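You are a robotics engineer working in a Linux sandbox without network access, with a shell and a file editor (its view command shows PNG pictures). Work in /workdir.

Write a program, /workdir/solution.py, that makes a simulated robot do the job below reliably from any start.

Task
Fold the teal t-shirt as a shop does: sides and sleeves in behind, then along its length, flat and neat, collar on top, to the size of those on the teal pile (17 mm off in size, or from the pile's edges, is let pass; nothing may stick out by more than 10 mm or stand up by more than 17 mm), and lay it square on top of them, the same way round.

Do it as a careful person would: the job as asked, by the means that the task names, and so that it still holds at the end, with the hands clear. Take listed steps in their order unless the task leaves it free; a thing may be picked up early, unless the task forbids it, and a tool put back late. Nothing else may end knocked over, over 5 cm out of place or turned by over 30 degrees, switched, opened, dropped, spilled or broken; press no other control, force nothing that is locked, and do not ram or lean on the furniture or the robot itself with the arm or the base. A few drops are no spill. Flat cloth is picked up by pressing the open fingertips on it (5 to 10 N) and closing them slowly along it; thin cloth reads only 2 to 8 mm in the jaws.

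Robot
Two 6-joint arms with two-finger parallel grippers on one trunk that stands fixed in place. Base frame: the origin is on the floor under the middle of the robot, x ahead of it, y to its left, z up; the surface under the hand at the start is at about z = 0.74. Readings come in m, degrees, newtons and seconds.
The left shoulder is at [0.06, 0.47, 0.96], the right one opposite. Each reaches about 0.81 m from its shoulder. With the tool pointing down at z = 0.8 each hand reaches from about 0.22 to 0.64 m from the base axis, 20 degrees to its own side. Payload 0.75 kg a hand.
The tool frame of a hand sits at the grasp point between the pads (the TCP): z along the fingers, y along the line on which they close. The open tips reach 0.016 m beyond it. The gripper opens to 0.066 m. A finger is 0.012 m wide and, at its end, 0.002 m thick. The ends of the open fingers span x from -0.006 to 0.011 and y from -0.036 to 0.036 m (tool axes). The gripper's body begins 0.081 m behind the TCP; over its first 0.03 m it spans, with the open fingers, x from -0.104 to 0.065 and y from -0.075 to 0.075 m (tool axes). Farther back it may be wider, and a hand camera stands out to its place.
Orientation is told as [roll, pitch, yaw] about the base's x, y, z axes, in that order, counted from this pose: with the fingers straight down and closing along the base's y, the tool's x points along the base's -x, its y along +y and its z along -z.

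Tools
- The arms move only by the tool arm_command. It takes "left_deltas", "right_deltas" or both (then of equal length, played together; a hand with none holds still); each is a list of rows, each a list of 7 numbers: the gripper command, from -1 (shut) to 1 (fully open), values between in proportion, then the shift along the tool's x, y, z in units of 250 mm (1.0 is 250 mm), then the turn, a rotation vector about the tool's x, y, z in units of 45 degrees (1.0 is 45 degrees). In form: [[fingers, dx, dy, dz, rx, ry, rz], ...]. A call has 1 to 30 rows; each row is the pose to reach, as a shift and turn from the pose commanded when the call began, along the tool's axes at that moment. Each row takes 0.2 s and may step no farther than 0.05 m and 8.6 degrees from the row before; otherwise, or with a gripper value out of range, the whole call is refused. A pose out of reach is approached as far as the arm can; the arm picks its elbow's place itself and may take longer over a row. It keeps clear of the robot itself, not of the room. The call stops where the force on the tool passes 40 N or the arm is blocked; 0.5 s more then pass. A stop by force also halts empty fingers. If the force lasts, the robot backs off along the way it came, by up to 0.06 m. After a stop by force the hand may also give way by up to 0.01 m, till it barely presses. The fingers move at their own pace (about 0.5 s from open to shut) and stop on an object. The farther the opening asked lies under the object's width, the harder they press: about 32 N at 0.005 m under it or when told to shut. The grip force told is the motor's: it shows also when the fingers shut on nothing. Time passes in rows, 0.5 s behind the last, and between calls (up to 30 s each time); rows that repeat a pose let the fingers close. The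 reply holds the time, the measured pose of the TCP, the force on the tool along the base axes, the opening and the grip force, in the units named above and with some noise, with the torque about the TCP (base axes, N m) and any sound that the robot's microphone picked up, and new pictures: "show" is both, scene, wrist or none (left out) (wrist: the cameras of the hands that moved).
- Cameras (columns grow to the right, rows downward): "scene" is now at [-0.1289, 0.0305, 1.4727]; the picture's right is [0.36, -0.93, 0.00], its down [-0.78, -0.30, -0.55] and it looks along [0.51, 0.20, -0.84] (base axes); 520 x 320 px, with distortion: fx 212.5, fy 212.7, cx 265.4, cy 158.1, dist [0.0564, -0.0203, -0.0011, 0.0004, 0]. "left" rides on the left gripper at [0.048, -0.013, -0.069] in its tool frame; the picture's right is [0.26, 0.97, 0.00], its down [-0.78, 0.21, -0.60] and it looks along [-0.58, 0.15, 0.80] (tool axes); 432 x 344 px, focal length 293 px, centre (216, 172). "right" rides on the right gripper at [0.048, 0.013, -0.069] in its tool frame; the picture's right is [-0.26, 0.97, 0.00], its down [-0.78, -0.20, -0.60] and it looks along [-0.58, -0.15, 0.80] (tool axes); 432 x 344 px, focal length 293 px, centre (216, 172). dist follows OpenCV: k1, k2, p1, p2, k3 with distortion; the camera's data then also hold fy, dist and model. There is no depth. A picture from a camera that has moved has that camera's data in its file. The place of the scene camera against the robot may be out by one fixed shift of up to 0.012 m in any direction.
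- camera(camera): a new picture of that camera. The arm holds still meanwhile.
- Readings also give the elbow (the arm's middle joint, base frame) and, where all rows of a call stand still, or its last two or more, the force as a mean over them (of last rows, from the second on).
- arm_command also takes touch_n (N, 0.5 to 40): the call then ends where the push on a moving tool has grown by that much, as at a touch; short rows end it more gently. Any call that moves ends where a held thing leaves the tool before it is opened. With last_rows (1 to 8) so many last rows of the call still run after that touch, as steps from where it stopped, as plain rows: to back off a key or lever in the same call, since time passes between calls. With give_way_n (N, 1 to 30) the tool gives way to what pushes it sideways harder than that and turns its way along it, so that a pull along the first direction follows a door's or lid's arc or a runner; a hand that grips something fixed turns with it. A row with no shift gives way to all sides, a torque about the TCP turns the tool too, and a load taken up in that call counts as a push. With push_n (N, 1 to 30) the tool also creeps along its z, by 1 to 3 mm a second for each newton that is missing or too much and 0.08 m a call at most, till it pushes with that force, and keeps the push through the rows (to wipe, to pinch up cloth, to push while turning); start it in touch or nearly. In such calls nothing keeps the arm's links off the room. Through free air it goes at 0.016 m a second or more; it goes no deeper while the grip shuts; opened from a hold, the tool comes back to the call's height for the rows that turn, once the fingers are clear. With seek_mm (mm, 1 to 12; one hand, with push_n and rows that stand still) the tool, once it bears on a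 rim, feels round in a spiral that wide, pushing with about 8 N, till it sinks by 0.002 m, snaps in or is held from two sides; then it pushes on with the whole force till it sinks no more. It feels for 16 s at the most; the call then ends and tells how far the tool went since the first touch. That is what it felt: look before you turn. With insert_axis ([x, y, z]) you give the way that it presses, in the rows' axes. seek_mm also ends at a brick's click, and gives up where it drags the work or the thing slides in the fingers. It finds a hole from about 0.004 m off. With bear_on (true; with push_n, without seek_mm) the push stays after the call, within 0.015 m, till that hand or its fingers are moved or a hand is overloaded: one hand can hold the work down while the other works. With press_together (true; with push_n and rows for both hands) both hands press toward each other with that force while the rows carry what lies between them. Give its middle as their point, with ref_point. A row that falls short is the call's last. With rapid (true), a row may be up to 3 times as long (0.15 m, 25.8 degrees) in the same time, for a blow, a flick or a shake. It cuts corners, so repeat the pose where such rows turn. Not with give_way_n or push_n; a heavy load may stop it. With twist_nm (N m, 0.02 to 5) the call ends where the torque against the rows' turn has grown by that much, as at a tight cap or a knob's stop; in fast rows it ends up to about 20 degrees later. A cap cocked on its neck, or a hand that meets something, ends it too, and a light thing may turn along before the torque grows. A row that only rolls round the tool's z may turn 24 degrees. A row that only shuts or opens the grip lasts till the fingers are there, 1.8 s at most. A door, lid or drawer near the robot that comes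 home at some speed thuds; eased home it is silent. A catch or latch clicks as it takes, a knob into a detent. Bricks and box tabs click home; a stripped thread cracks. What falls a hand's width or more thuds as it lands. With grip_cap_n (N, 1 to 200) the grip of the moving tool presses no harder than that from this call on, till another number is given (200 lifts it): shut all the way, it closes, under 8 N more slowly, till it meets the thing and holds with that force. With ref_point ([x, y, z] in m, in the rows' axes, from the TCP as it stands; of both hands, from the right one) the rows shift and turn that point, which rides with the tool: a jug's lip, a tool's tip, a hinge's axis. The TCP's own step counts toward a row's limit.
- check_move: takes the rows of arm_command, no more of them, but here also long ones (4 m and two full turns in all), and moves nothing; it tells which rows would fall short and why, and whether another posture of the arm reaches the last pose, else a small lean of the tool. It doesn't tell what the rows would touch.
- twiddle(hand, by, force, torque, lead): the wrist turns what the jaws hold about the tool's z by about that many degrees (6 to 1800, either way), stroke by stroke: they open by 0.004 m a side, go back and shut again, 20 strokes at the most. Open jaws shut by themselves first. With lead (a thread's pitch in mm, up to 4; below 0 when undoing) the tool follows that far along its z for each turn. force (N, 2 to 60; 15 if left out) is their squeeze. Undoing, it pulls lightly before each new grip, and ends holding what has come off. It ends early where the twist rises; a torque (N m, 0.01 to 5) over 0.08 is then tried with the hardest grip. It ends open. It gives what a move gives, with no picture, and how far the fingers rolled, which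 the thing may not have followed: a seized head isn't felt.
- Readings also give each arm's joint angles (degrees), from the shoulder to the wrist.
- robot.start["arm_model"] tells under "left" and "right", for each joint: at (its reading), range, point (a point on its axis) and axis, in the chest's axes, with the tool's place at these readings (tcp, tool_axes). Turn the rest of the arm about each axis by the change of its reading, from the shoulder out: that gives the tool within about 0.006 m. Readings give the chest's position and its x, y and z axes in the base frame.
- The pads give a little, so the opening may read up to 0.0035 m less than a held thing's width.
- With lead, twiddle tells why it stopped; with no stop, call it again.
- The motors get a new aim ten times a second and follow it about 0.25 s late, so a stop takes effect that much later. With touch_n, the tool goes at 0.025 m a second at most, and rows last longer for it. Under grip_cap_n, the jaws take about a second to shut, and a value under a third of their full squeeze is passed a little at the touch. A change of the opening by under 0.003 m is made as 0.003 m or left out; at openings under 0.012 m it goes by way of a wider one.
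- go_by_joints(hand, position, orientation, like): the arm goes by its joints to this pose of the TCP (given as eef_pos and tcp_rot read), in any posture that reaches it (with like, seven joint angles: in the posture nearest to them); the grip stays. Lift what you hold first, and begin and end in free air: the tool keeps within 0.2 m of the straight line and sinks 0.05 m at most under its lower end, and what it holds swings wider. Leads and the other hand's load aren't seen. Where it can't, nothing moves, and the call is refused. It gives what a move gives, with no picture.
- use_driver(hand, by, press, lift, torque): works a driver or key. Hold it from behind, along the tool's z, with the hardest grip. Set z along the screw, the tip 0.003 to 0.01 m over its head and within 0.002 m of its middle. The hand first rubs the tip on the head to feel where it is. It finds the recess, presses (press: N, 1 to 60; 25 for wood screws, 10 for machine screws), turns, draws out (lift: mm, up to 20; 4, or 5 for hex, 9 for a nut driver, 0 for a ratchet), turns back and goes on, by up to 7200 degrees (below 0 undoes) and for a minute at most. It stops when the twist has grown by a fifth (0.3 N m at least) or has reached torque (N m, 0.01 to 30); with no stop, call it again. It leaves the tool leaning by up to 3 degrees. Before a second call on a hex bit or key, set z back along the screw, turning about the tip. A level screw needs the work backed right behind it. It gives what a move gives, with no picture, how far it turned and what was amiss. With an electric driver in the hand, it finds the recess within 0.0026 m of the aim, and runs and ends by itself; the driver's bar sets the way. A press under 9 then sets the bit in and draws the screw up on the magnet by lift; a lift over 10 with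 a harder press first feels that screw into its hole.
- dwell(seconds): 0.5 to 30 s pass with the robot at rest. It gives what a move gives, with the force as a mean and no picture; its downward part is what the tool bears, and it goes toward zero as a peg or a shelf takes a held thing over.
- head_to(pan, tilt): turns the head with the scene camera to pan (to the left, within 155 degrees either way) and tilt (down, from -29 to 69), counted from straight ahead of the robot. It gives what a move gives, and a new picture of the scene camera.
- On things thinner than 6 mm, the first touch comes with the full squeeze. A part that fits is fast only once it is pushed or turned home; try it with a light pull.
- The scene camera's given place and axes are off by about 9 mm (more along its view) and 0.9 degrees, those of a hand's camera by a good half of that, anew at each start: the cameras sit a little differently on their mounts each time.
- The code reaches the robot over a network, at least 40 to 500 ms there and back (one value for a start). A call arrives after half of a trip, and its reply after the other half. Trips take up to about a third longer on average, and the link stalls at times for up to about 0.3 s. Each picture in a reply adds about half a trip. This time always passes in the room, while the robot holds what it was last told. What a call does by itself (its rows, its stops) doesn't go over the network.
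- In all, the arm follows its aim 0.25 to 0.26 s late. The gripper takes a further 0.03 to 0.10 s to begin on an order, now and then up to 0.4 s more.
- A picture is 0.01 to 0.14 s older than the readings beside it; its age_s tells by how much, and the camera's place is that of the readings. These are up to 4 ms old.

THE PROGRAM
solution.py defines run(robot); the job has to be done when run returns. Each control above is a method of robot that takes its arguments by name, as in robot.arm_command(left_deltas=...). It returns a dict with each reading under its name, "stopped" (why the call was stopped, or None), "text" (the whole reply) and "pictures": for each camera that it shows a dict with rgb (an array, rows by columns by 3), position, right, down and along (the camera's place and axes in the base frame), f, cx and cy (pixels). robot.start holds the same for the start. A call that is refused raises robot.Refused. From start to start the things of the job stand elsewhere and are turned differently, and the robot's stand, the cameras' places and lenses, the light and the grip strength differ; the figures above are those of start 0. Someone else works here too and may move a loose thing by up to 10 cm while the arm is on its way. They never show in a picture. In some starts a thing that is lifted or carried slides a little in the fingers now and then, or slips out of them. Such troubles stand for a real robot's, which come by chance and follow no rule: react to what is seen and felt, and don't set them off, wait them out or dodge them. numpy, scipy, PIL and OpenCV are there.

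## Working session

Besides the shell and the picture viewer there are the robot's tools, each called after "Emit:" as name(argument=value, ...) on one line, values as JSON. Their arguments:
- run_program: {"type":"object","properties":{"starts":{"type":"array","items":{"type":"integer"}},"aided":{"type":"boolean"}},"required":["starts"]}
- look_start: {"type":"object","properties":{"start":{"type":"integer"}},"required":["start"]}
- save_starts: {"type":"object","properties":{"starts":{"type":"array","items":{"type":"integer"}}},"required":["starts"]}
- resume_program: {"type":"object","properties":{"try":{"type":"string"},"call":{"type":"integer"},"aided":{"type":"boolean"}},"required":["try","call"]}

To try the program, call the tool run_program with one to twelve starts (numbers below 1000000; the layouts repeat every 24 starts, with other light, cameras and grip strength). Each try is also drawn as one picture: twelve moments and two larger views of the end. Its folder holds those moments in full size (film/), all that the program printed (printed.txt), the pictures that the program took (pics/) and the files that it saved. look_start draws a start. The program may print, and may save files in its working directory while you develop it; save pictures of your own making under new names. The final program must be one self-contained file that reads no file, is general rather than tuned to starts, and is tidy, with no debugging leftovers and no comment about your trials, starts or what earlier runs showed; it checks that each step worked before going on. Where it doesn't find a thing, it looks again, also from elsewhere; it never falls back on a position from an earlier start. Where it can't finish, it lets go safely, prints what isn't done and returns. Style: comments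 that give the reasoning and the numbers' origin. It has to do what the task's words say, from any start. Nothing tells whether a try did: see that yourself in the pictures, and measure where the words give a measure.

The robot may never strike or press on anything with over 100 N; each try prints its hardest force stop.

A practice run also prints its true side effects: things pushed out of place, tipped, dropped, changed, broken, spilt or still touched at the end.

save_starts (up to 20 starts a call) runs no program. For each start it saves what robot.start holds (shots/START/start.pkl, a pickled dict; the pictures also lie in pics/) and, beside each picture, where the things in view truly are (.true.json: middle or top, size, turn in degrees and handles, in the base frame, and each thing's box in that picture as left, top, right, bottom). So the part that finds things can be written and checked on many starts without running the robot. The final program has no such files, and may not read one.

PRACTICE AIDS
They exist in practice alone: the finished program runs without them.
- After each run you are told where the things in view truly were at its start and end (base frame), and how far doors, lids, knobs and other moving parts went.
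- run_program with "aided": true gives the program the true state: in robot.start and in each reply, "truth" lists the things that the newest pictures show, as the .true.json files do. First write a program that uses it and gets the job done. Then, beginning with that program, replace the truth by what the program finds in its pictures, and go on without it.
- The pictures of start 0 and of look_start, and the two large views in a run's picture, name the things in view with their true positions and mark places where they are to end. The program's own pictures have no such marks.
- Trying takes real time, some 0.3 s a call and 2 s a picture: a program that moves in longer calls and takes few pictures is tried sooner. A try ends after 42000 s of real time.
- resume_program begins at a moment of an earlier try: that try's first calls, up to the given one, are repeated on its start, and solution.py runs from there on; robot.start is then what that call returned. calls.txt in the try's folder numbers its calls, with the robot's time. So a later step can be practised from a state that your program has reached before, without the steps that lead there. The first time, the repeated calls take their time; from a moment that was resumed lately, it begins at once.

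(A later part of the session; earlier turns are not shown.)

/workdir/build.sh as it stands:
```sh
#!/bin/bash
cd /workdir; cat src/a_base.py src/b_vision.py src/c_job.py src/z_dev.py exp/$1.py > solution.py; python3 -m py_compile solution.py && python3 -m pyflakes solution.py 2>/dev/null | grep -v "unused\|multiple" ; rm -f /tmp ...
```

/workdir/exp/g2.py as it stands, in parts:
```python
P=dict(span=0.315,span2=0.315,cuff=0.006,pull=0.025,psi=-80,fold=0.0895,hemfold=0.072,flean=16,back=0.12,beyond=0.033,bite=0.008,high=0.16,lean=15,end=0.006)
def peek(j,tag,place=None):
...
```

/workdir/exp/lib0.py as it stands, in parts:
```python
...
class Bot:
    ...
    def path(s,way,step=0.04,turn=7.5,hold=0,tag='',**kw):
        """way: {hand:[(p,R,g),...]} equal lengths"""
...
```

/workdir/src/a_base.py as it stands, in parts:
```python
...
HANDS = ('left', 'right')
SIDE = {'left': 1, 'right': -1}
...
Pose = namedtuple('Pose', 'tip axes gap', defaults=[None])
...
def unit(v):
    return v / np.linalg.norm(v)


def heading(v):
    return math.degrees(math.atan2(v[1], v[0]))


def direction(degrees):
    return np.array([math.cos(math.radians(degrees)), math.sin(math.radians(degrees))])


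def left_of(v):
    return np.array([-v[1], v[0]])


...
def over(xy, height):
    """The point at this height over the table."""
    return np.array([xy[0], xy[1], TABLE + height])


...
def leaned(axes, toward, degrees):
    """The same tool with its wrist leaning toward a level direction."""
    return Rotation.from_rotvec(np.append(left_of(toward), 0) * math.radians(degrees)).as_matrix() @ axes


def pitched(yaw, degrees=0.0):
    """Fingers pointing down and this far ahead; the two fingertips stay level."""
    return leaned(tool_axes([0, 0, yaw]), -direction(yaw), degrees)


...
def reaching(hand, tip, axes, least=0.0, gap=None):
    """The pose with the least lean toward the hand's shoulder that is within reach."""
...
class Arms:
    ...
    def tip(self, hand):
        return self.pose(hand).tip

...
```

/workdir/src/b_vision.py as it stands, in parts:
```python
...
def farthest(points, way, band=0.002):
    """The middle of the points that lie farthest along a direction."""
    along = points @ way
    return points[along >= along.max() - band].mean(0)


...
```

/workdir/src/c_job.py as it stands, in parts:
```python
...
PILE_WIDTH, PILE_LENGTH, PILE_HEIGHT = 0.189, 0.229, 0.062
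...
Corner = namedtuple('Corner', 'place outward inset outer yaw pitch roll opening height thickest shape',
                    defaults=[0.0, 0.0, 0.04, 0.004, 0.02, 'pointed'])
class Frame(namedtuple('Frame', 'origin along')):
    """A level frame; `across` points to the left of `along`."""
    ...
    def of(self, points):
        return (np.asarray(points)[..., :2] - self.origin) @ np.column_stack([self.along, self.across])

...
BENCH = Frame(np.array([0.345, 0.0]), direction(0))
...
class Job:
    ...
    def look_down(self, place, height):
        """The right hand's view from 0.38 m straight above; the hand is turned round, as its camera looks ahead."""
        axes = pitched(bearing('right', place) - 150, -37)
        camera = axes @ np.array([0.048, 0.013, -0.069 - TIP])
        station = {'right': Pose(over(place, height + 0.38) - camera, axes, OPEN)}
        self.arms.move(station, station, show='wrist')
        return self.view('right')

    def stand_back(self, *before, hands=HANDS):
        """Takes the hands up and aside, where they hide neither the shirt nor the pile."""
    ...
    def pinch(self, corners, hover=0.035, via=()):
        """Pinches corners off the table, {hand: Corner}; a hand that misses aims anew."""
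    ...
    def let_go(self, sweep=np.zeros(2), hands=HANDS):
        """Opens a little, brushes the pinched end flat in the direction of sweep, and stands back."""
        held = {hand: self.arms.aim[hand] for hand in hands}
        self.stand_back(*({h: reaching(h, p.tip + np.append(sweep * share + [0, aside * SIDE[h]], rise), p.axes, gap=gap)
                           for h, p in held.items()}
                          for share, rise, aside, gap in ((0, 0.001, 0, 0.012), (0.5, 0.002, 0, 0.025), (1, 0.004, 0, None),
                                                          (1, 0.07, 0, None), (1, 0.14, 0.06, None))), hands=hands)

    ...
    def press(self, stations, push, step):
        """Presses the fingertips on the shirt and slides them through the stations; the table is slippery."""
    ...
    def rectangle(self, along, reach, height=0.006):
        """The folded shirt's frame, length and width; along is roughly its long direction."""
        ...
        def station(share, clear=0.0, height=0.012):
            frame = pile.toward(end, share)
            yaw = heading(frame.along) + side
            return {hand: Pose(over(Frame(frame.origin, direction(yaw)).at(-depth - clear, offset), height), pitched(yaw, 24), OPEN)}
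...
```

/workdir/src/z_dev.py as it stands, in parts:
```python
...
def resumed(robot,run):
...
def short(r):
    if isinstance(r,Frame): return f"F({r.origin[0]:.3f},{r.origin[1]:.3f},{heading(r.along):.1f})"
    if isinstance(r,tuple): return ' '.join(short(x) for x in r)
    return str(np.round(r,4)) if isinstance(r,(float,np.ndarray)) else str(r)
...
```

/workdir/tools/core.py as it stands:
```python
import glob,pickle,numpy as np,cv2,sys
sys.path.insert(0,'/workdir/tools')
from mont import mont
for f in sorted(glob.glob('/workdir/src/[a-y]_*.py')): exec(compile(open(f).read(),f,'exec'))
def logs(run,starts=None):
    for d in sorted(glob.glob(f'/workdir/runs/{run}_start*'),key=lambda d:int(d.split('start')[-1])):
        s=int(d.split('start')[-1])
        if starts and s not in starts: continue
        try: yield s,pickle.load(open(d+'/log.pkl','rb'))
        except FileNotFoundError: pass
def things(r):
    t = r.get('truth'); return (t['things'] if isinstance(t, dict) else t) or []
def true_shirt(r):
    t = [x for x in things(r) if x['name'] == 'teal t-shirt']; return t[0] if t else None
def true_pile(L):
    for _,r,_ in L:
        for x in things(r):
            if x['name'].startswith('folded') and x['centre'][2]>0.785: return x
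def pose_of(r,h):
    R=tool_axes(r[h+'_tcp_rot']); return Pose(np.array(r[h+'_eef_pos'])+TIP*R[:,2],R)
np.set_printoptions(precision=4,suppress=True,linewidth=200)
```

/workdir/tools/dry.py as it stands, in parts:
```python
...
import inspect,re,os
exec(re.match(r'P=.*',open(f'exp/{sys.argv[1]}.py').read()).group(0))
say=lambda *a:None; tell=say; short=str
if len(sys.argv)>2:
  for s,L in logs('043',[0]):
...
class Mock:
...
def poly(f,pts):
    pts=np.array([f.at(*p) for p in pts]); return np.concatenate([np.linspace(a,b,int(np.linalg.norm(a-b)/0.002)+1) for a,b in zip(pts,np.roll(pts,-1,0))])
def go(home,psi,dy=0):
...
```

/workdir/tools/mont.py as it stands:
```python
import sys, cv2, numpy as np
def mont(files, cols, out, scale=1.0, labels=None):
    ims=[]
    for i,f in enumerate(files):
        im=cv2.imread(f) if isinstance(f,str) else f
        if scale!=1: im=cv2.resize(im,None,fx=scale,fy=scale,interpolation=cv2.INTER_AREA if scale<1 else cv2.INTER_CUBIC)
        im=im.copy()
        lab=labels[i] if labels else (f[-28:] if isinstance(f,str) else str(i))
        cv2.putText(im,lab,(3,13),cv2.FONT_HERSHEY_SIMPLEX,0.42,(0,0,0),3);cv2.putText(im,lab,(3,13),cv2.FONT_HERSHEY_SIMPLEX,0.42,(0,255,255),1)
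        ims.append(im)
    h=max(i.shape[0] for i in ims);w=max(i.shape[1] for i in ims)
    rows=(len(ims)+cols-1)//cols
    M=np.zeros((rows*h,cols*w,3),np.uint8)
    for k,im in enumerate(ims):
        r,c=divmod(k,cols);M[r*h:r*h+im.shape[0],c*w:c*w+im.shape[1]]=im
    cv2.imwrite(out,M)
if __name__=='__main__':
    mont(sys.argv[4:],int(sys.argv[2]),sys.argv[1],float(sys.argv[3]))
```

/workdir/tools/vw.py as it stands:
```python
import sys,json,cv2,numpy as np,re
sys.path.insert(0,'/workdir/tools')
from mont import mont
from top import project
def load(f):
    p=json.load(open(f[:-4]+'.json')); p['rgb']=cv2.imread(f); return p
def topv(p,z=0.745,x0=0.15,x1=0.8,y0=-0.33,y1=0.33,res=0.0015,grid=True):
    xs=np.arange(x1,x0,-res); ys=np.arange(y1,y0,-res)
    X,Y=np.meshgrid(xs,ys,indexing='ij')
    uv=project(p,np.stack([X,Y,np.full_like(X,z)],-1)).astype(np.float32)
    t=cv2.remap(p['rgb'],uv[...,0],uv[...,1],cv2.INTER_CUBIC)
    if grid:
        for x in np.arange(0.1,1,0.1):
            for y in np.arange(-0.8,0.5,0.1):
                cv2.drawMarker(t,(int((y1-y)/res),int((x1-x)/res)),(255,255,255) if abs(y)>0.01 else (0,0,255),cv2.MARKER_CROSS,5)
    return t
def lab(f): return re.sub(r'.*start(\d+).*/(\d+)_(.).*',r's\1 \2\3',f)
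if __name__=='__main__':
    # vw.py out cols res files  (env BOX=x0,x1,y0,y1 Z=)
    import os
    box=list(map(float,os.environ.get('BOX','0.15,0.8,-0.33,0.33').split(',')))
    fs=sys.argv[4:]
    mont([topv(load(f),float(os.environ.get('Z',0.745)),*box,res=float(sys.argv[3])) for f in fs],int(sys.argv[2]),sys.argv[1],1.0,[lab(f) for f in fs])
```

View /workdir/start0/pics/000_scene.png

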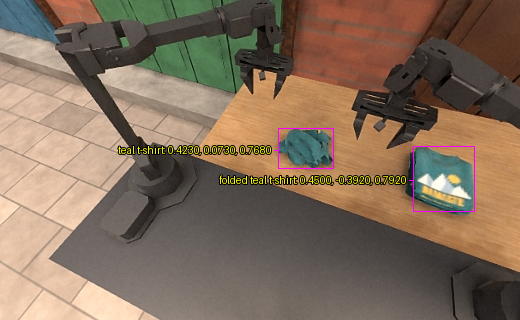

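View /workdir/v/a.png

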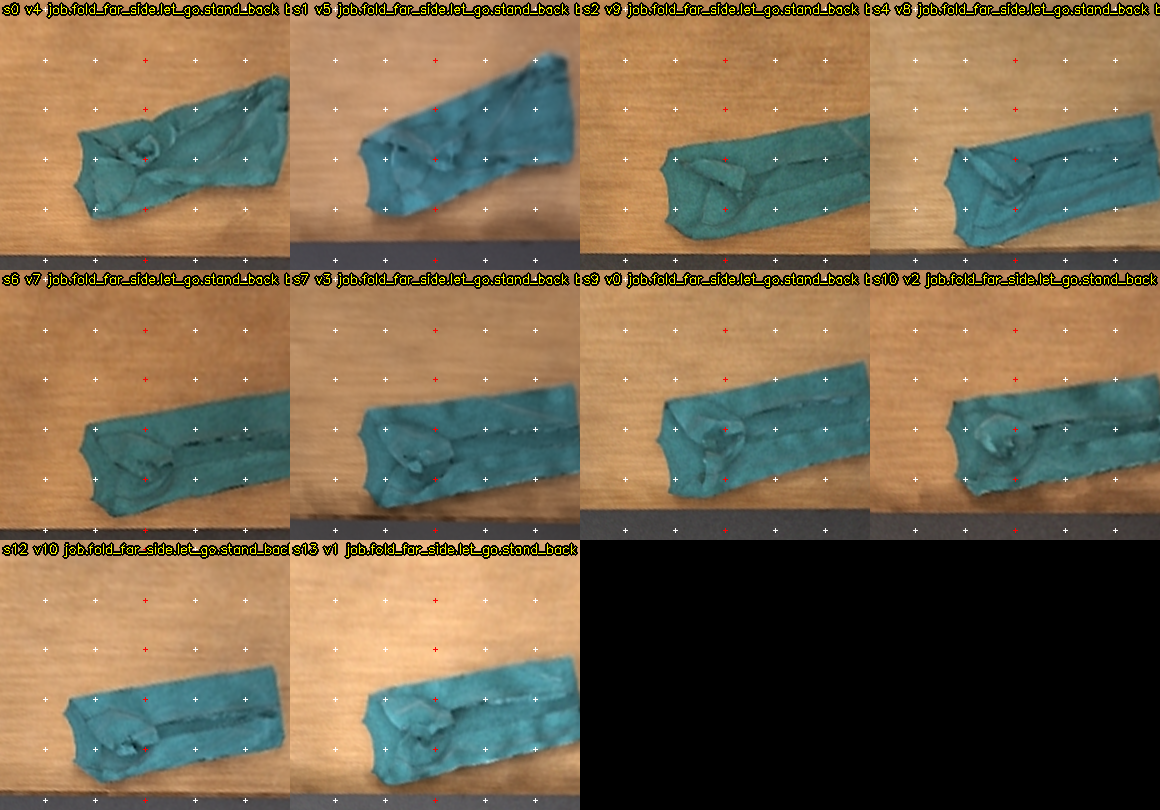

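View /workdir/v/b.png

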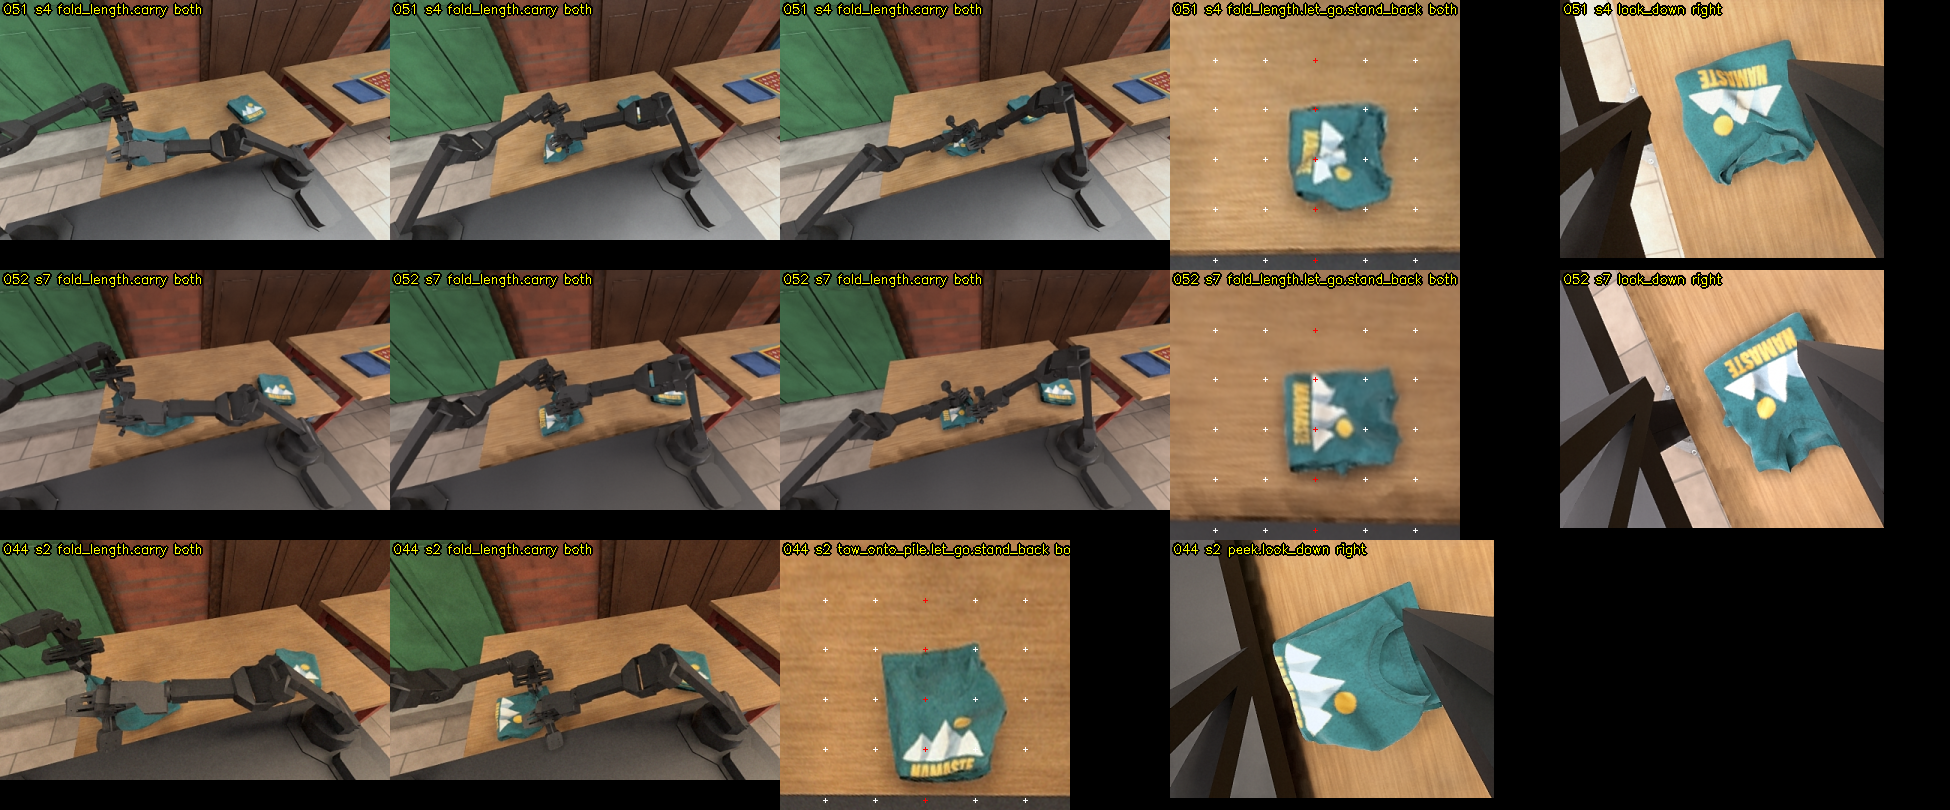

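```bash
cd /workdir && cat > exp/n1.py <<'EOF'
P=dict(psi=-80,lat=0.018,bite=0.008,opening=0.04,taut=0.003,back=0.085,high=0.225,short=0.028,lean=8,sweep=0.02,cbite=0.018,cend=0.012,clean=22)

def trailing(self,station):
    return {h:reaching(h,p.tip-0.9*(self.arms.tip(h)-self.arms.aim[h].tip),p.axes,gap=p.gap) for h,p in station.items()}
def shift_strip(self):
    frame,length,width=self.rectangle(direction(P['psi']),0.17)
    now=Frame(frame.at(-length/2,0),frame.along); goal=Frame(np.array([0.352,0.33]),direction(-90))
    def pressed(frame,length):
        return {'left':Pose(over(frame.at(0.07,0),0.03),pitched(-50),0.0),'right':Pose(over(frame.at(length-0.07,0),0.02),pitched(50),0.0)}
    self.press([pressed(now,length),pressed(goal,length+0.012)],5,0.02)
def fold_hem(self):
    frame, length, width = self.rectangle(direction(-90), 0.17)
    outline = self.shirt()
    yaw = heading(frame.along)+90
    pitch = {'left': 20, 'right': 2}
    corners = {}
    for hand in HANDS:
        out=-SIDE[hand]*frame.across
        outward = unit(out + frame.along)
        corners[hand] = Corner(farthest(outline, outward), outward, -P['bite'] * frame.along - P['lat'] * out,
                               frame.along, yaw, pitch=pitch[hand], roll=2, opening=P['opening'],height=0.005)
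    self.pinch(corners, via=[{h: Pose(over(c.place + [0, 0.1 * SIDE[h]], 0.16), pitched(c.yaw, c.pitch)) for h, c in corners.items()}])
    neck0=np.array(true_shirt(self.arms.reading)['neck'][:2])
    grips = {hand: frame.of(self.arms.tip(hand)) for hand in HANDS}
    start = np.mean([grip[0] for grip in grips.values()])
    half=(grips['right'][1]-grips['left'][1])/2+P['taut']
    say('GRIPS',grips['left'],grips['right'],length,width)
    def hem(frame, along, height, lean=0):
        return {h: reaching(h, over(frame.at(along, -SIDE[h]*half), height),
                            leaned(pitched(yaw, pitch[h]), -frame.along, lean)) for h in HANDS}
    self.carry(hem(frame,start+0.015, 0.07), hem(frame,start + P['back'], P['high']+0.02), step=0.035, show='both')
    neck=np.array(true_shirt(self.arms.reading)['neck'][:2])
    collar=Frame(frame.at(-length/2,0)+neck-neck0,frame.along)
    say('COLLAR',short(collar),neck0,neck,[collar.of(self.arms.tip(h)) for h in HANDS],[self.arms.tip(h)[2] for h in HANDS])
    self.carry(trailing(self,hem(collar,0.215,0.215)), trailing(self,hem(collar,0.125,0.125)), step=0.035, show='both')
    neck=np.array(true_shirt(self.arms.reading)['neck'][:2])
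    collar=Frame(frame.at(-length/2,0)+neck-neck0,frame.along)
    self.carry(trailing(self,hem(collar,0.065,0.065,4)), trailing(self,hem(collar,P['short'],0.028,P['lean'])), step=0.03, show='both')
    say('END',short(collar),[collar.of(self.arms.tip(h)) for h in HANDS],[self.arms.tip(h)[2] for h in HANDS])
    self.let_go(-P['sweep'] * frame.along)
def package(self,along):
    return self.rectangle(along,0.08,0.015)[0]
def stage(self):
    turned, goal = (Frame(BENCH.at(ahead, 0), BENCH.along) for ahead in (0.135, 0.275))
    self.slide([package(self,direction(-90)), turned], 0.03, 4, behind=0.01, skew=40)
    self.slide([package(self,direction(10)), goal], 0.03, 4, behind=0.04, part=0.006)
def turn_onto_pile(self,height=PILE_HEIGHT):
    arms, pile = self.arms, self.pile if height else BENCH
    shirt,length,width = self.rectangle(BENCH.along,0.08,0.015)
    def holding(frame, half, height, lean=0):
        return {h: reaching(h, over(frame.at(0, half * SIDE[h]), height),
                            leaned(pitched(heading(frame.along) + 90 * SIDE[h], -16), frame.along, lean)) for h in HANDS}
    corners={h: Corner(shirt.at(-length/2, 0.09 * SIDE[h]), unit(SIDE[h] * shirt.across - shirt.along),
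                       P['cbite'] * shirt.along - 0.02 * SIDE[h] * shirt.across, -shirt.along,
                       heading(shirt.along) + 90 * SIDE[h], pitch=-14, roll=4, opening=0.05, height=0.008, shape='rounded') for h in HANDS}
    self.pinch(corners, hover=0.075, via=[holding(Frame(shirt.at(-0.12, 0), shirt.along), 0.12, 0.22),holding(Frame(shirt.at(-0.12, 0), shirt.along), 0.075, 0.14)])
    left, right = (arms.tip(hand)[:2] for hand in HANDS)
    start, half = Frame((left + right) / 2, -left_of(unit(left - right))), np.linalg.norm(left - right) / 2
    goal=Frame(pile.at(PILE_LENGTH/2,0),pile.along)
    def at(along, h, lean=0):
        return holding(Frame(goal.at(along, 0), goal.along), half, h+height, lean)
    self.carry(holding(start, half, 0.08), at(0,0.2), at(-0.12,0.26), at(-0.235,0.25), at(-0.2,0.2), at(-0.1,0.12,10), step=0.045, show='both')
    self.carry(trailing(self,at(-0.045,0.06,18)),trailing(self,at(-P['cend'],0.024,P['clean'])), step=0.025, show='both')
    self.let_go(0.025*goal.along)
def job(robot):
    j,s,t=resumed(robot,'04[4-9]'); say('variant',s,P)
    j.stand_back()
    shift_strip(j); fold_hem(j); j.look_down(np.array([0.35,-0.04]),0.02); j.stand_back()
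    stage(j); turn_onto_pile(j,0); j.look_down(BENCH.origin,0.02); j.stand_back()
EOF
cat > tools/dry2.py <<'EOF'
# dry2.py NAME: mock run of exp/NAME.py's dry(j, world)
import sys; sys.path.insert(0,'tools')
src=open('tools/dry.py').read()
exec(src[:src.index('def go(')].replace("len(sys.argv)>2","False"))
exec(open(f'exp/{sys.argv[1]}.py').read())
M=Mock(); M.v=True
j=Job(M); j.pile=j.home=BENCH; j.stand_back(); j.corner_close_up=lambda h,c:c.place
out=[None]; j.shirt=lambda *a:out[0]
true_shirt=lambda r:{'neck':N[0]}
STRIP=[(0,0.05),(0.02,0.09),(0.44,0.075),(0.44,-0.095),(0.02,-0.095),(0,-0.05)]
PKG=[(0,0.05),(0.02,0.09),(0.225,0.09),(0.225,-0.095),(0.02,-0.095),(0,-0.05)]
out[0]=poly(Frame(np.array([0.335,0.14]),direction(-80)),STRIP); shift_strip(j)
out[0]=poly(Frame(np.array([0.352,0.33]),direction(-90)),STRIP); N=[[0.352,0.32]]
carry=j.carry
def c2(*a,**k): carry(*a,**k); N[0]=[0.352,0.065]
j.carry=c2; fold_hem(j); j.carry=carry
out[0]=poly(Frame(np.array([0.352,0.075]),direction(-90)),PKG)
def slide(way,*a,**k):
    out[0]=poly(Frame(way[-1].at(-0.112,0),way[-1].along),PKG); return Job.slide(j,way,*a,**k)
j.slide=slide; stage(j); turn_onto_pile(j)
for t,w in M.worst.items(): print(f'{t:50s}',{k:round(float(v),3) for k,v in w.items()})
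EOF
python3 tools/dry2.py n1
```

```text
stand_back                                         {'slack': 0.031, 'j7': 55.676, 'bend': 81.649, 'gap': 0.233, 'near': 0.241, 'low': 0.37}
shift_strip.press                                  {'slack': 0.023, 'j7': 19.172, 'bend': 39.922, 'gap': 0.134, 'near': 0.251, 'low': 0.092}
shift_strip.press.stand_back                       {'slack': 0.027, 'j7': 23.41, 'bend': 47.683, 'gap': 0.141, 'near': 0.241, 'low': 0.137}
fold_hem.pinch                                     {'slack': 0.001, 'j7': 88.142, 'bend': 52.547, 'gap': 0.022, 'near': 0.244, 'low': 0.041}
fold_hem.c2.carry                                  {'slack': 0.004, 'j7': 93.754, 'bend': 32.978, 'gap': 0.0, 'near': 0.451, 'low': 0.073}
fold_hem.let_go.stand_back                         {'slack': 0.004, 'j7': 94.29, 'bend': 31.081, 'gap': 0.0, 'near': 0.241, 'low': 0.074}
stage.slide.slide.press                            {'slack': 0.006, 'j7': 109.112, 'bend': 24.966, 'gap': 0.014, 'near': 0.246, 'low': 0.078}
stage.slide.slide.press.stand_back                 {'slack': 0.009, 'j7': 88.746, 'bend': 41.751, 'gap': 0.032, 'near': 0.241, 'low': 0.123}
turn_onto_pile.pinch                               {'slack': 0.01, 'j7': 124.761, 'bend': 54.083, 'gap': 0.069, 'near': 0.258, 'low': 0.071}
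turn_onto_pile.carry                               {'slack': 0.011, 'j7': 153.282, 'bend': 62.131, 'gap': 0.069, 'near': 0.431, 'low': 0.108}
turn_onto_pile.let_go.stand_back                   {'slack': 0.006, 'j7': 127.249, 'bend': 81.565, 'gap': 0.069, 'near': 0.241, 'low': 0.133}
```

```bash
cd /workdir && V='fold_hem.(c2|let)' python3 tools/dry2.py n1 | head -50
```

```text
d_hem.c2.carry l [ 0.271 -0.115  0.81 ] z[ 0.36 -0.07] [ 73. -81.] r [ 0.413 -0.118  0.81 ] z[ 0.03 -0.  ] [61. 47.] 0.012
d_hem.c2.carry l [ 0.27  -0.139  0.868] z[ 0.41 -0.21] [ 68. -84.] r [ 0.413 -0.141  0.868] z[ 0.03 -0.  ] [67. 45.] 0.018
d_hem.c2.carry l [ 0.27  -0.162  0.926] z[ 0.45 -0.34] [ 65. -87.] r [ 0.412 -0.165  0.927] z[ 0.03 -0.  ] [75. 43.] 0.025
d_hem.c2.carry l [ 0.269 -0.185  0.985] z[ 0.49 -0.46] [ 63. -89.] r [ 0.412 -0.188  0.985] z[ 0.03 -0.  ] [83. 40.] 0.031
d_hem.c2.carry l [ 0.275 -0.138  0.955] z[ 0.44 -0.27] [ 73. -82.] r [ 0.417 -0.14   0.955] z[ 0.03 -0.  ] [82. 45.] 0.023
d_hem.c2.carry l [ 0.276 -0.093  0.91 ] z[ 0.39 -0.14] [ 71. -81.] r [ 0.418 -0.095  0.91 ] z[ 0.03 -0.  ] [79. 48.] 0.016
d_hem.c2.carry l [ 0.276 -0.048  0.865] z[ 0.34 -0.01] [ 71. -79.] r [ 0.419 -0.05   0.865] z[ 0.03 -0.  ] [79. 51.] 0.009
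d_hem.c2.carry l [ 0.277 -0.008  0.825] z[ 0.34 -0.05] [ 55. -84.] r [ 0.42  -0.01   0.825] z[ 0.06 -0.01] [80. 55.] 0.005
d_hem.c2.carry l [0.278 0.031 0.786] z[ 0.34 -0.1 ] [ 40. -90.] r [0.42  0.028 0.786] z[0.14 0.05] [73. 59.] 0.0
_go.stand_back l [0.278 0.059 0.77 ] z[ 0.34 -0.14] [ 32. -94.] r [0.421 0.057 0.77 ] z[0.23 0.14] [63. 62.] 0.0
_go.stand_back l [0.278 0.069 0.805] z[ 0.34 -0.14] [ 35. -90.] r [0.421 0.067 0.805] z[0.25 0.17] [65. 63.] 0.0
_go.stand_back l [0.278 0.099 0.873] z[ 0.34 -0.14] [ 43. -82.] r [0.421 0.037 0.873] z[0.23 0.14] [71. 60.] 0.021
_go.stand_back l [0.28  0.158 0.927] z[ 0.35 -0.14] [ 48. -72.] r [ 0.41  -0.035  0.927] z[0.23 0.11] [68. 56.] 0.076
_go.stand_back l [0.284 0.217 0.966] z[ 0.36 -0.14] [ 53. -59.] r [ 0.388 -0.118  0.966] z[0.26 0.12] [63. 49.] 0.213
_go.stand_back l [0.288 0.275 1.004] z[ 0.37 -0.14] [ 60. -43.] r [ 0.366 -0.201  1.004] z[0.3  0.12] [63. 40.] 0.35
_go.stand_back l [0.292 0.333 1.043] z[ 0.38 -0.14] [ 67. -24.] r [ 0.344 -0.284  1.043] z[0.33 0.13] [66. 26.] 0.482
_go.stand_back l [0.296 0.392 1.081] z[ 0.39 -0.14] [74. -1.] r [ 0.322 -0.367  1.081] z[0.37 0.13] [73.  6.] 0.617
_go.stand_back l [0.3  0.45 1.12] z[ 0.4  -0.14] [83. 23.] r [ 0.3  -0.45  1.12] z[0.4  0.14] [ 83. -23.] 0.756
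stand_back                                         {'slack': 0.031, 'j7': 55.676, 'bend': 81.649, 'gap': 0.233, 'near': 0.241, 'low': 0.37}
shift_strip.press                                  {'slack': 0.023, 'j7': 19.172, 'bend': 39.922, 'gap': 0.134, 'near': 0.251, 'low': 0.092}
shift_strip.press.stand_back                       {'slack': 0.027, 'j7': 23.41, 'bend': 47.683, 'gap': 0.141, 'near': 0.241, 'low': 0.137}
fold_hem.pinch                                     {'slack': 0.001, 'j7': 88.142, 'bend': 52.547, 'gap': 0.022, 'near': 0.244, 'low': 0.041}
fold_hem.c2.carry                                  {'slack': 0.004, 'j7': 93.754, 'bend': 32.978, 'gap': 0.0, 'near': 0.451, 'low': 0.073}
fold_hem.let_go.stand_back                         {'slack': 0.004, 'j7': 94.29, 'bend': 31.081, 'gap': 0.0, 'near': 0.241, 'low': 0.074}
stage.slide.slide.press                            {'slack': 0.006, 'j7': 109.112, 'bend': 24.966, 'gap': 0.014, 'near': 0.246, 'low': 0.078}
stage.slide.slide.press.stand_back                 {'slack': 0.009, 'j7': 88.746, 'bend': 41.751, 'gap': 0.032, 'near': 0.241, 'low': 0.123}
turn_onto_pile.pinch                               {'slack': 0.01, 'j7': 124.761, 'bend': 54.083, 'gap': 0.069, 'near': 0.258, 'low': 0.071}
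turn_onto_pile.carry                               {'slack': 0.011, 'j7': 153.282, 'bend': 62.131, 'gap': 0.069, 'near': 0.431, 'low': 0.108}
turn_onto_pile.let_go.stand_back                   {'slack': 0.006, 'j7': 127.249, 'bend': 81.565, 'gap': 0.069, 'near': 0.241, 'low': 0.133}
```

```bash
cd /workdir && python3 - <<'EOF'
s=open('exp/n1.py').read()
s=s.replace("leaned(pitched(yaw, pitch[h]), -frame.along, lean)) for h in HANDS}\n    self.carry(hem(frame,start+0.015","leaned(pitched(yaw, pitch[h]), -SIDE[h]*frame.along, lean)) for h in HANDS}\n    self.carry(hem(frame,start+0.015")
s=s.replace("pitch = {'left': 20, 'right': 2}","pitch = {'left': 22, 'right': 0}").replace("0.065,0.065,4)","0.065,0.065,10)").replace("lean=8,","lean=16,")
open('exp/n1.py','w').write(s)
EOF
python3 tools/dry2.py n1 | grep fold_hem; ./build.sh n1
```

```text
fold_hem.pinch                                     {'slack': 0.001, 'j7': 88.142, 'bend': 54.821, 'gap': 0.026, 'near': 0.244, 'low': 0.041}
fold_hem.c2.carry                                  {'slack': 0.003, 'j7': 108.815, 'bend': 21.957, 'gap': 0.018, 'near': 0.451, 'low': 0.069}
fold_hem.let_go.stand_back                         {'slack': 0.005, 'j7': 110.613, 'bend': 20.252, 'gap': 0.013, 'near': 0.241, 'low': 0.07}
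```

Emit:
resume_program(try="044_start7", call=35, aided=true)

```text
start 7: the program ran to its end; ended at 139 s after 24 calls; force stops 0; side effects: souvenir tee is still touched; picture: runs/053_start7/film.png
truly, at the start (base frame, m): teal t-shirt middle [0.464, -0.069, 0.768], its own corners (two of the hem, then the upper outer ends) [[0.412, -0.03, 0.742], [0.407, -0.121, 0.742], [0.425, -0.158, 0.741], [0.454, 0.023, 0.741]], the middle of its top edge [0.549, -0.125, 0.742], 20% lying open; folded teal t-shirt middle [0.427, -0.647, 0.792], turned -112.0 degrees; folded teal t-shirt middle [0.426, -0.655, 0.771], turned -110.0 degrees; folded teal t-shirt middle [0.433, -0.649, 0.75], turned -113.0 degrees
truly, at the end (base frame, m): teal t-shirt middle [0.348, 0.104, 0.747], its own corners (two of the hem, then the upper outer ends) [[0.362, -0.121, 0.752], [0.325, -0.116, 0.756], [0.371, 0.22, 0.753], [0.313, 0.21, 0.772]], the middle of its top edge [0.347, 0.301, 0.742], 51% lying open
TROUBLE the cloth does not come into the fingers
```

```bash
cd /workdir && cut -c1-260 runs/053_start7/log.txt; python3 tools/seq.py v/a.png 5 1.0 'top:press.stand_back,l:pinch,r:pinch' 053
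```

```text
variant 7 {'psi': -80, 'lat': 0.018, 'bite': 0.008, 'opening': 0.04, 'taut': 0.003, 'back': 0.085, 'high': 0.225, 'short': 0.028, 'lean': 16, 'sweep': 0.02, 'cbite': 0.018, 'cend': 0.012, 'clean': 22}
[1] job.stand_back both t=102.8 real=1  
     left tip [0.2945, 0.4481, 1.1116] [-0.8, -24.1, -19.9] err [-6, -2, -8] F [0.4, -0.8, -1.7] gap 0.0658  
     right tip [0.2978, -0.4489, 1.1118] [0.5, -23.7, 20.0] err [-2, 1, -8] F [0.2, -0.1, -0.7] gap 0.066  
     shirt [[0.412, -0.293, 0.752], [0.368, -0.293, 0.756], [0.369, 0.044, 0.755], [0.318, 0.024, 0.771]] [0.336, 0.12, 0.742] 0.773
  > rectangle -> F(0.369,-0.081,-80.7) 0.441 0.1828
[2] job.shift_strip.press both t=105.8 real=3  
     left tip [0.3463, 0.0674, 0.7701] [0.2, -0.3, -49.6] err [1, 0, 0] F [1.7, -1.0, -0.3] gap 0.0  
     right tip [0.392, -0.2319, 0.7581] [0.0, 0.2, 49.9] err [-2, -2, -2] F [0.0, 0.2, -0.3] gap 0.0  
     shirt [[0.412, -0.293, 0.752], [0.368, -0.293, 0.756], [0.369, 0.044, 0.755], [0.318, 0.024, 0.771]] [0.336, 0.12, 0.742] 0.773
[3] job.shift_strip.press! both t=110.4 real=34  
     left tip [0.3522, 0.2506, 0.744] [0.1, -0.9, -50.4] err [0, -9, -26] F [1.7, -3.0, 6.9] gap 0.0  
     right tip [0.3526, -0.0601, 0.7409] [-0.1, 0.4, 49.9] err [1, -7, -19] F [-0.1, -3.0, 5.9] gap 0.0  
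     shirt [[0.365, -0.123, 0.752], [0.327, -0.117, 0.756], [0.371, 0.222, 0.751], [0.316, 0.212, 0.772]] [0.347, 0.301, 0.742] 0.772
[4] job.shift_strip.press.stand_back both t=113.7 real=44  
     left tip [0.2978, 0.4545, 1.1132] [-0.5, -23.3, -19.3] err [-2, 4, -7] F [0.2, -0.6, -0.9] gap 0.0658  
     right tip [0.2965, -0.444, 1.1094] [0.7, -24.0, 19.7] err [-4, 6, -11] F [-0.4, 0.7, -2.0] gap 0.066  
     shirt [[0.365, -0.123, 0.751], [0.325, -0.117, 0.756], [0.371, 0.22, 0.753], [0.313, 0.21, 0.772]] [0.347, 0.301, 0.742] 0.772
  > rectangle -> F(0.355,0.097,-88.9) 0.4479 0.1819
[5] job.fold_hem.pinch both t=117.3 real=47  
     left tip [0.2958, -0.0982, 0.7691] [5.1, -35.1, -1.6] err [2, 15, -13] F [-0.8, 5.2, 0.2] gap 0.0658 !!slack -0.005 
     right tip [0.4185, -0.1038, 0.7759] [1.4, 0.5, 1.5] err [-6, 3, -6] F [-1.9, -2.1, 1.0] gap 0.066  
     shirt [[0.365, -0.123, 0.751], [0.325, -0.117, 0.756], [0.371, 0.22, 0.753], [0.313, 0.21, 0.772]] [0.347, 0.301, 0.742] 0.772
  > corner_close_up left [0.2764, -0.1216] -> [ 0.2727 -0.1386]
  > corner_close_up right [0.4427, -0.1147] -> [ 0.4442 -0.1148]
[6] job.fold_hem.pinch both t=118.7 real=48  ['left hand out of reach, approached as far as the arm can: row 1 (row 1: joint 2 at its end (1 is at the shoulder); short by 0.03 m and 0.0 degrees)']
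     left tip [0.2973, -0.1026, 0.7739] [3.9, -35.6, -0.2] err [13, 41, -2] F [-0.4, 6.1, 0.9] gap 0.0398 !!slack -0.030 
     right tip [0.423, -0.1071, 0.7626] [1.1, 0.8, 1.5] err [-9, 3, -7] F [-1.6, -2.1, 1.0] gap 0.04  
     shirt [[0.365, -0.123, 0.751], [0.325, -0.117, 0.756], [0.371, 0.22, 0.753], [0.313, 0.21, 0.772]] [0.347, 0.301, 0.742] 0.772
[7] job.fold_hem.pinch both t=119.5 real=50  ['left hand out of reach, approached as far as the arm can: row 1 (row 1: joint 2 at its end (1 is at the shoulder); short by 0.036 m and 1.0 degrees)']
     left tip [0.2967, -0.1044, 0.777] [3.4, -35.7, 0.1] err [11, 26, 26] F [-1.5, 8.2, 1.7] gap 0.0398 !!slack -0.018 
     right tip [0.4296, -0.1021, 0.7551] [2.9, -0.7, 1.1] err [3, 5, 4] F [0.1, 0.8, 0.3] gap 0.04  
     shirt [[0.365, -0.123, 0.751], [0.325, -0.117, 0.756], [0.371, 0.22, 0.753], [0.313, 0.21, 0.772]] [0.347, 0.301, 0.742] 0.772
[8] job.fold_hem.pinch! both t=120.4 real=55  ['left hand out of reach, approached as far as the arm can: row 1 (row 1: joint 2 at its end (1 is at the shoulder); short by 0.036 m and 1.0 degrees)']
     left tip [0.2955, -0.1032, 0.7654] [3.9, -35.4, -1.1] err [10, 27, 15] F [0.4, -3.0, -0.2] gap 0.0398 !!slack -0.018 
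     right tip [0.4266, -0.1063, 0.7496] [2.2, -0.2, 1.1] err [1, 1, -1] F [0.0, 0.5, 0.6] gap 0.04  
     shirt [[0.363, -0.123, 0.752], [0.325, -0.117, 0.756], [0.371, 0.22, 0.753], [0.313, 0.21, 0.772]] [0.347, 0.301, 0.742] 0.772
[9] job.fold_hem.pinch both t=121.8 real=62  
     left tip [0.2954, -0.1015, 0.773] [4.7, -35.5, -1.0] err [0, 2, -4] F [-0.7, 4.9, -0.1] gap 0.0198 !!slack -0.002 
     right tip [0.4231, -0.1108, 0.7489] [1.2, 0.8, 1.1] err [-4, -4, -13] F [0.6, 3.0, -0.6] gap 0.02  
     shirt [[0.359, -0.122, 0.751], [0.325, -0.117, 0.756], [0.371, 0.22, 0.753], [0.313, 0.21, 0.772]] [0.347, 0.301, 0.742] 0.772
[10] job.fold_hem.pinch both t=123.1 real=67  ['left hand out of reach, approached as far as the arm can: row 1 (row 1: joint 2 at its end (1 is at the shoulder); short by 0.025 m and 7.0 degrees)']
     left tip [0.2943, -0.1064, 0.7848] [3.5, -35.1, -0.4] err [4, 21, 3] F [-1.1, 6.9, 1.0] gap 0.066 !!slack -0.033 
     right tip [0.4232, -0.1083, 0.7679] [4.7, 1.1, 1.1] err [-3, -4, -14] F [2.7, 2.0, -1.4] gap 0.066  
     shirt [[0.361, -0.121, 0.751], [0.325, -0.117, 0.756], [0.371, 0.22, 0.753], [0.313, 0.21, 0.772]] [0.347, 0.301, 0.742] 0.772
  > corner_close_up left [0.2727, -0.1386] -> [ 0.2829 -0.1356]
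  > corner_close_up right [0.4442, -0.1148] -> [ 0.4438 -0.1142]
[11] job.fold_hem.pinch both t=124.4 real=68  ['left hand out of reach, approached as far as the arm can: row 1 (row 1: joint 2 at its end (1 is at the shoulder); short by 0.028 m and 8.0 degrees)']
     left tip [0.2943, -0.108, 0.7832] [3.1, -35.0, -0.6] err [-3, 17, 19] F [0.0, -1.0, 1.5] gap 0.04 !!slack -0.032 
     right tip [0.4247, -0.1045, 0.765] [6.1, 0.2, 1.0] err [-1, 0, 1] F [1.8, 1.5, -1.9] gap 0.04  
     shirt [[0.361, -0.121, 0.751], [0.325, -0.117, 0.756], [0.371, 0.22, 0.753], [0.313, 0.21, 0.772]] [0.347, 0.301, 0.742] 0.772
[12] job.fold_hem.pinch both t=125.2 real=69  ['left hand out of reach, approached as far as the arm can: row 1 (row 1: joint 2 at its end (1 is at the shoulder); short by 0.036 m and 8.0 degrees)']
     left tip [0.293, -0.1083, 0.7824] [3.2, -34.6, -0.7] err [-4, 17, 31] F [0.2, 1.7, 0.6] gap 0.04 !!slack -0.032 
     right tip [0.4291, -0.1009, 0.7629] [7.0, -1.0, 0.8] err [4, 3, 12] F [-0.6, -0.3, 1.2] gap 0.04  
     shirt [[0.361, -0.121, 0.751], [0.325, -0.117, 0.756], [0.371, 0.22, 0.753], [0.313, 0.21, 0.772]] [0.347, 0.301, 0.742] 0.772
[13] job.fold_hem.pinch! both t=126.0 real=72  ['left hand out of reach, approached as far as the arm can: row 1 (row 1: joint 2 at its end (1 is at the shoulder); short by 0.034 m and 7.0 degrees)']
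     left tip [0.2917, -0.1071, 0.7826] [3.5, -34.2, -0.7] err [-5, 18, 32] F [-0.7, 7.2, 1.8] gap 0.04 !!slack -0.032 
     right tip [0.4264, -0.1047, 0.7481] [6.1, -0.2, 1.1] err [1, 0, -3] F [-0.8, 0.1, 0.9] gap 0.04  
     shirt [[0.361, -0.122, 0.751], [0.325, -0.117, 0.756], [0.371, 0.22, 0.753], [0.313, 0.21, 0.772]] [0.347, 0.301, 0.742] 0.772
[14] job.fold_hem.pinch both t=127.4 real=78  
     left tip [0.2913, -0.1067, 0.7895] [4.1, -34.0, -1.3] err [0, 0, -5] F [-0.9, 6.1, 0.4] gap 0.02 !!slack -0.002 
     right tip [0.4232, -0.1082, 0.7478] [5.1, 0.6, 1.3] err [-3, -3, -12] F [0.1, 0.9, -1.2] gap 0.02  
     shirt [[0.359, -0.121, 0.751], [0.325, -0.116, 0.756], [0.371, 0.22, 0.753], [0.313, 0.21, 0.772]] [0.347, 0.301, 0.742] 0.772
[15] job.fold_hem.pinch both t=128.7 real=83  ['left hand out of reach, approached as far as the arm can: row 1 (row 1: joint 2 at its end (1 is at the shoulder); short by 0.007 m and 3.0 degrees)']
     left tip [0.2906, -0.1117, 0.7918] [2.1, -31.8, -0.3] err [-10, 10, 10] F [-1.1, 5.6, 1.3] gap 0.043 !!slack -0.010 
     right tip [0.4231, -0.1075, 0.7634] [1.8, 1.1, 1.2] err [-2, -7, -19] F [-1.1, -2.2, 0.6] gap 0.043  
     shirt [[0.36, -0.121, 0.751], [0.325, -0.116, 0.756], [0.371, 0.22, 0.753], [0.313, 0.21, 0.772]] [0.347, 0.301, 0.742] 0.772
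  > corner_close_up left [0.2829, -0.1356] -> [ 0.2812 -0.1366]
  > corner_close_up right [0.4438, -0.1142] -> [ 0.4428 -0.1161]
[16] job.fold_hem.pinch both t=130.1 real=84  ['left hand out of reach, approached as far as the arm can: row 1 (row 1: joint 2 at its end (1 is at the shoulder); short by 0.021 m and 5.0 degrees)']
     left tip [0.293, -0.1151, 0.7846] [0.2, -29.4, 0.5] err [-3, 7, 21] F [0.2, 0.8, 1.7] gap 0.04 !!slack -0.012 
     right tip [0.4256, -0.1016, 0.7681] [-0.6, -0.7, 1.0] err [1, 1, 4] F [-1.4, -2.5, 0.7] gap 0.04  
     shirt [[0.36, -0.121, 0.751], [0.325, -0.116, 0.756], [0.371, 0.22, 0.753], [0.313, 0.21, 0.772]] [0.347, 0.301, 0.742] 0.772
[17] job.fold_hem.pinch both t=131.0 real=86  ['left hand out of reach, approached as far as the arm can: row 1 (row 1: joint 2 at its end (1 is at the shoulder); short by 0.029 m and 5.0 degrees)']
     left tip [0.2917, -0.113, 0.7725] [0.6, -28.3, -0.1] err [-4, 9, 22] F [-1.1, 2.0, 0.5] gap 0.04 !!slack -0.013 
     right tip [0.4243, -0.1021, 0.7513] [-1.3, 0.2, 0.9] err [0, 0, 0] F [-1.2, -2.2, 0.3] gap 0.04  
     shirt [[0.36, -0.121, 0.751], [0.325, -0.116, 0.756], [0.371, 0.22, 0.753], [0.313, 0.21, 0.772]] [0.347, 0.301, 0.742] 0.772
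[18] job.fold_hem.pinch! both t=131.8 real=91  ['left hand out of reach, approached as far as the arm can: row 1 (row 1: joint 2 at its end (1 is at the shoulder); short by 0.02 m and 4.0 degrees)']
     left tip [0.2926, -0.1136, 0.7715] [-0.1, -27.6, 0.4] err [-3, 9, 21] F [0.0, 0.2, 0.8] gap 0.04 !!slack -0.013 
     right tip [0.4264, -0.1002, 0.7497] [-0.8, -0.3, 0.9] err [2, 2, -1] F [-1.9, -1.1, 1.0] gap 0.04  
     shirt [[0.361, -0.121, 0.751], [0.325, -0.116, 0.756], [0.371, 0.22, 0.753], [0.313, 0.21, 0.772]] [0.347, 0.301, 0.742] 0.772
[19] job.fold_hem.pinch both t=133.2 real=98  
     left tip [0.2933, -0.1153, 0.7835] [-0.3, -27.6, 0.7] err [1, -2, 0] F [0.0, -1.8, 1.4] gap 0.02  
     right tip [0.4229, -0.1035, 0.7496] [-1.8, 0.6, 1.2] err [-3, -3, -12] F [-0.4, -0.6, -0.2] gap 0.02  
     shirt [[0.361, -0.121, 0.751], [0.325, -0.116, 0.756], [0.371, 0.22, 0.753], [0.313, 0.21, 0.772]] [0.347, 0.301, 0.742] 0.772
[20] job.fold_hem.pinch both t=134.5 real=104  ['left hand out of reach, approached as far as the arm can: row 1 (row 1: joint 2 at its end (1 is at the shoulder); short by 0.006 m and 5.0 degrees)']
     left tip [0.2932, -0.1145, 0.7811] [0.0, -27.6, 0.6] err [-6, 5, -1] F [0.5, -1.0, 0.8] gap 0.043 !!slack -0.042 
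     right tip [0.4217, -0.0996, 0.7592] [3.1, 0.5, 1.2] err [-3, 0, -23] F [2.1, 3.0, -1.5] gap 0.043  
     shirt [[0.361, -0.121, 0.751], [0.325, -0.116, 0.756], [0.371, 0.22, 0.753], [0.313, 0.21, 0.772]] [0.347, 0.301, 0.742] 0.772
  > corner_close_up left [0.2812, -0.1366] -> [ 0.2736 -0.1369]
  > corner_close_up right [0.4428, -0.1161] -> [ 0.4448 -0.1149]
[21] job.fold_hem.pinch both t=135.8 real=105  ['left hand out of reach, approached as far as the arm can: row 1 (row 1: joint 2 at its end (1 is at the shoulder); short by 0.01 m and 5.0 degrees)']
     left tip [0.2929, -0.1133, 0.7794] [0.4, -27.5, 0.2] err [5, 8, 15] F [1.4, -1.3, 0.8] gap 0.053 !!slack -0.041 
     right tip [0.4244, -0.0989, 0.7616] [6.2, 0.4, 1.3] err [-2, 1, -2] F [2.1, 1.0, -1.2] gap 0.053  
     shirt [[0.361, -0.121, 0.751], [0.325, -0.116, 0.756], [0.371, 0.22, 0.753], [0.313, 0.21, 0.772]] [0.347, 0.301, 0.742] 0.772
[22] job.fold_hem.pinch both t=136.9 real=108  ['left hand out of reach, approached as far as the arm can: row 1 (row 1: joint 2 at its end (1 is at the shoulder); short by 0.015 m and 5.0 degrees)']
     left tip [0.2924, -0.113, 0.7789] [0.5, -27.3, 0.2] err [4, 8, 28] F [-0.2, 0.6, 1.0] gap 0.04 !!slack -0.041 
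     right tip [0.4245, -0.0995, 0.7562] [7.7, 0.1, 1.2] err [-2, 0, 5] F [2.3, 1.8, -1.0] gap 0.04  
     shirt [[0.361, -0.121, 0.751], [0.325, -0.116, 0.756], [0.371, 0.22, 0.753], [0.313, 0.21, 0.772]] [0.347, 0.301, 0.742] 0.772
[23] job.fold_hem.pinch! both t=137.8 real=110  ['left hand out of reach, approached as far as the arm can: row 1 (row 1: joint 2 at its end (1 is at the shoulder); short by 0.014 m and 5.0 degrees)']
     left tip [0.2931, -0.1151, 0.7925] [-0.3, -27.5, 1.1] err [5, 6, 42] F [-1.9, 8.9, 1.8] gap 0.04 !!slack -0.041 
     right tip [0.4273, -0.0974, 0.7559] [8.7, -0.4, 1.5] err [1, 2, 5] F [1.5, 1.7, -2.1] gap 0.04  
     shirt [[0.361, -0.121, 0.751], [0.325, -0.116, 0.756], [0.371, 0.22, 0.753], [0.313, 0.21, 0.772]] [0.347, 0.301, 0.742] 0.772
[24] job.fold_hem.pinch both t=139.1 real=117  
     left tip [0.2923, -0.1131, 0.7955] [0.5, -27.1, 0.6] err [-1, 2, -9] F [-1.8, 6.8, 1.3] gap 0.02  
     right tip [0.4244, -0.0988, 0.7609] [8.5, 0.3, 1.5] err [-3, -1, -7] F [1.5, 1.9, -0.8] gap 0.02  
     shirt [[0.362, -0.121, 0.752], [0.325, -0.116, 0.756], [0.371, 0.22, 0.753], [0.313, 0.21, 0.772]] [0.347, 0.301, 0.742] 0.772
TROUBLE the cloth does not come into the fingers
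```

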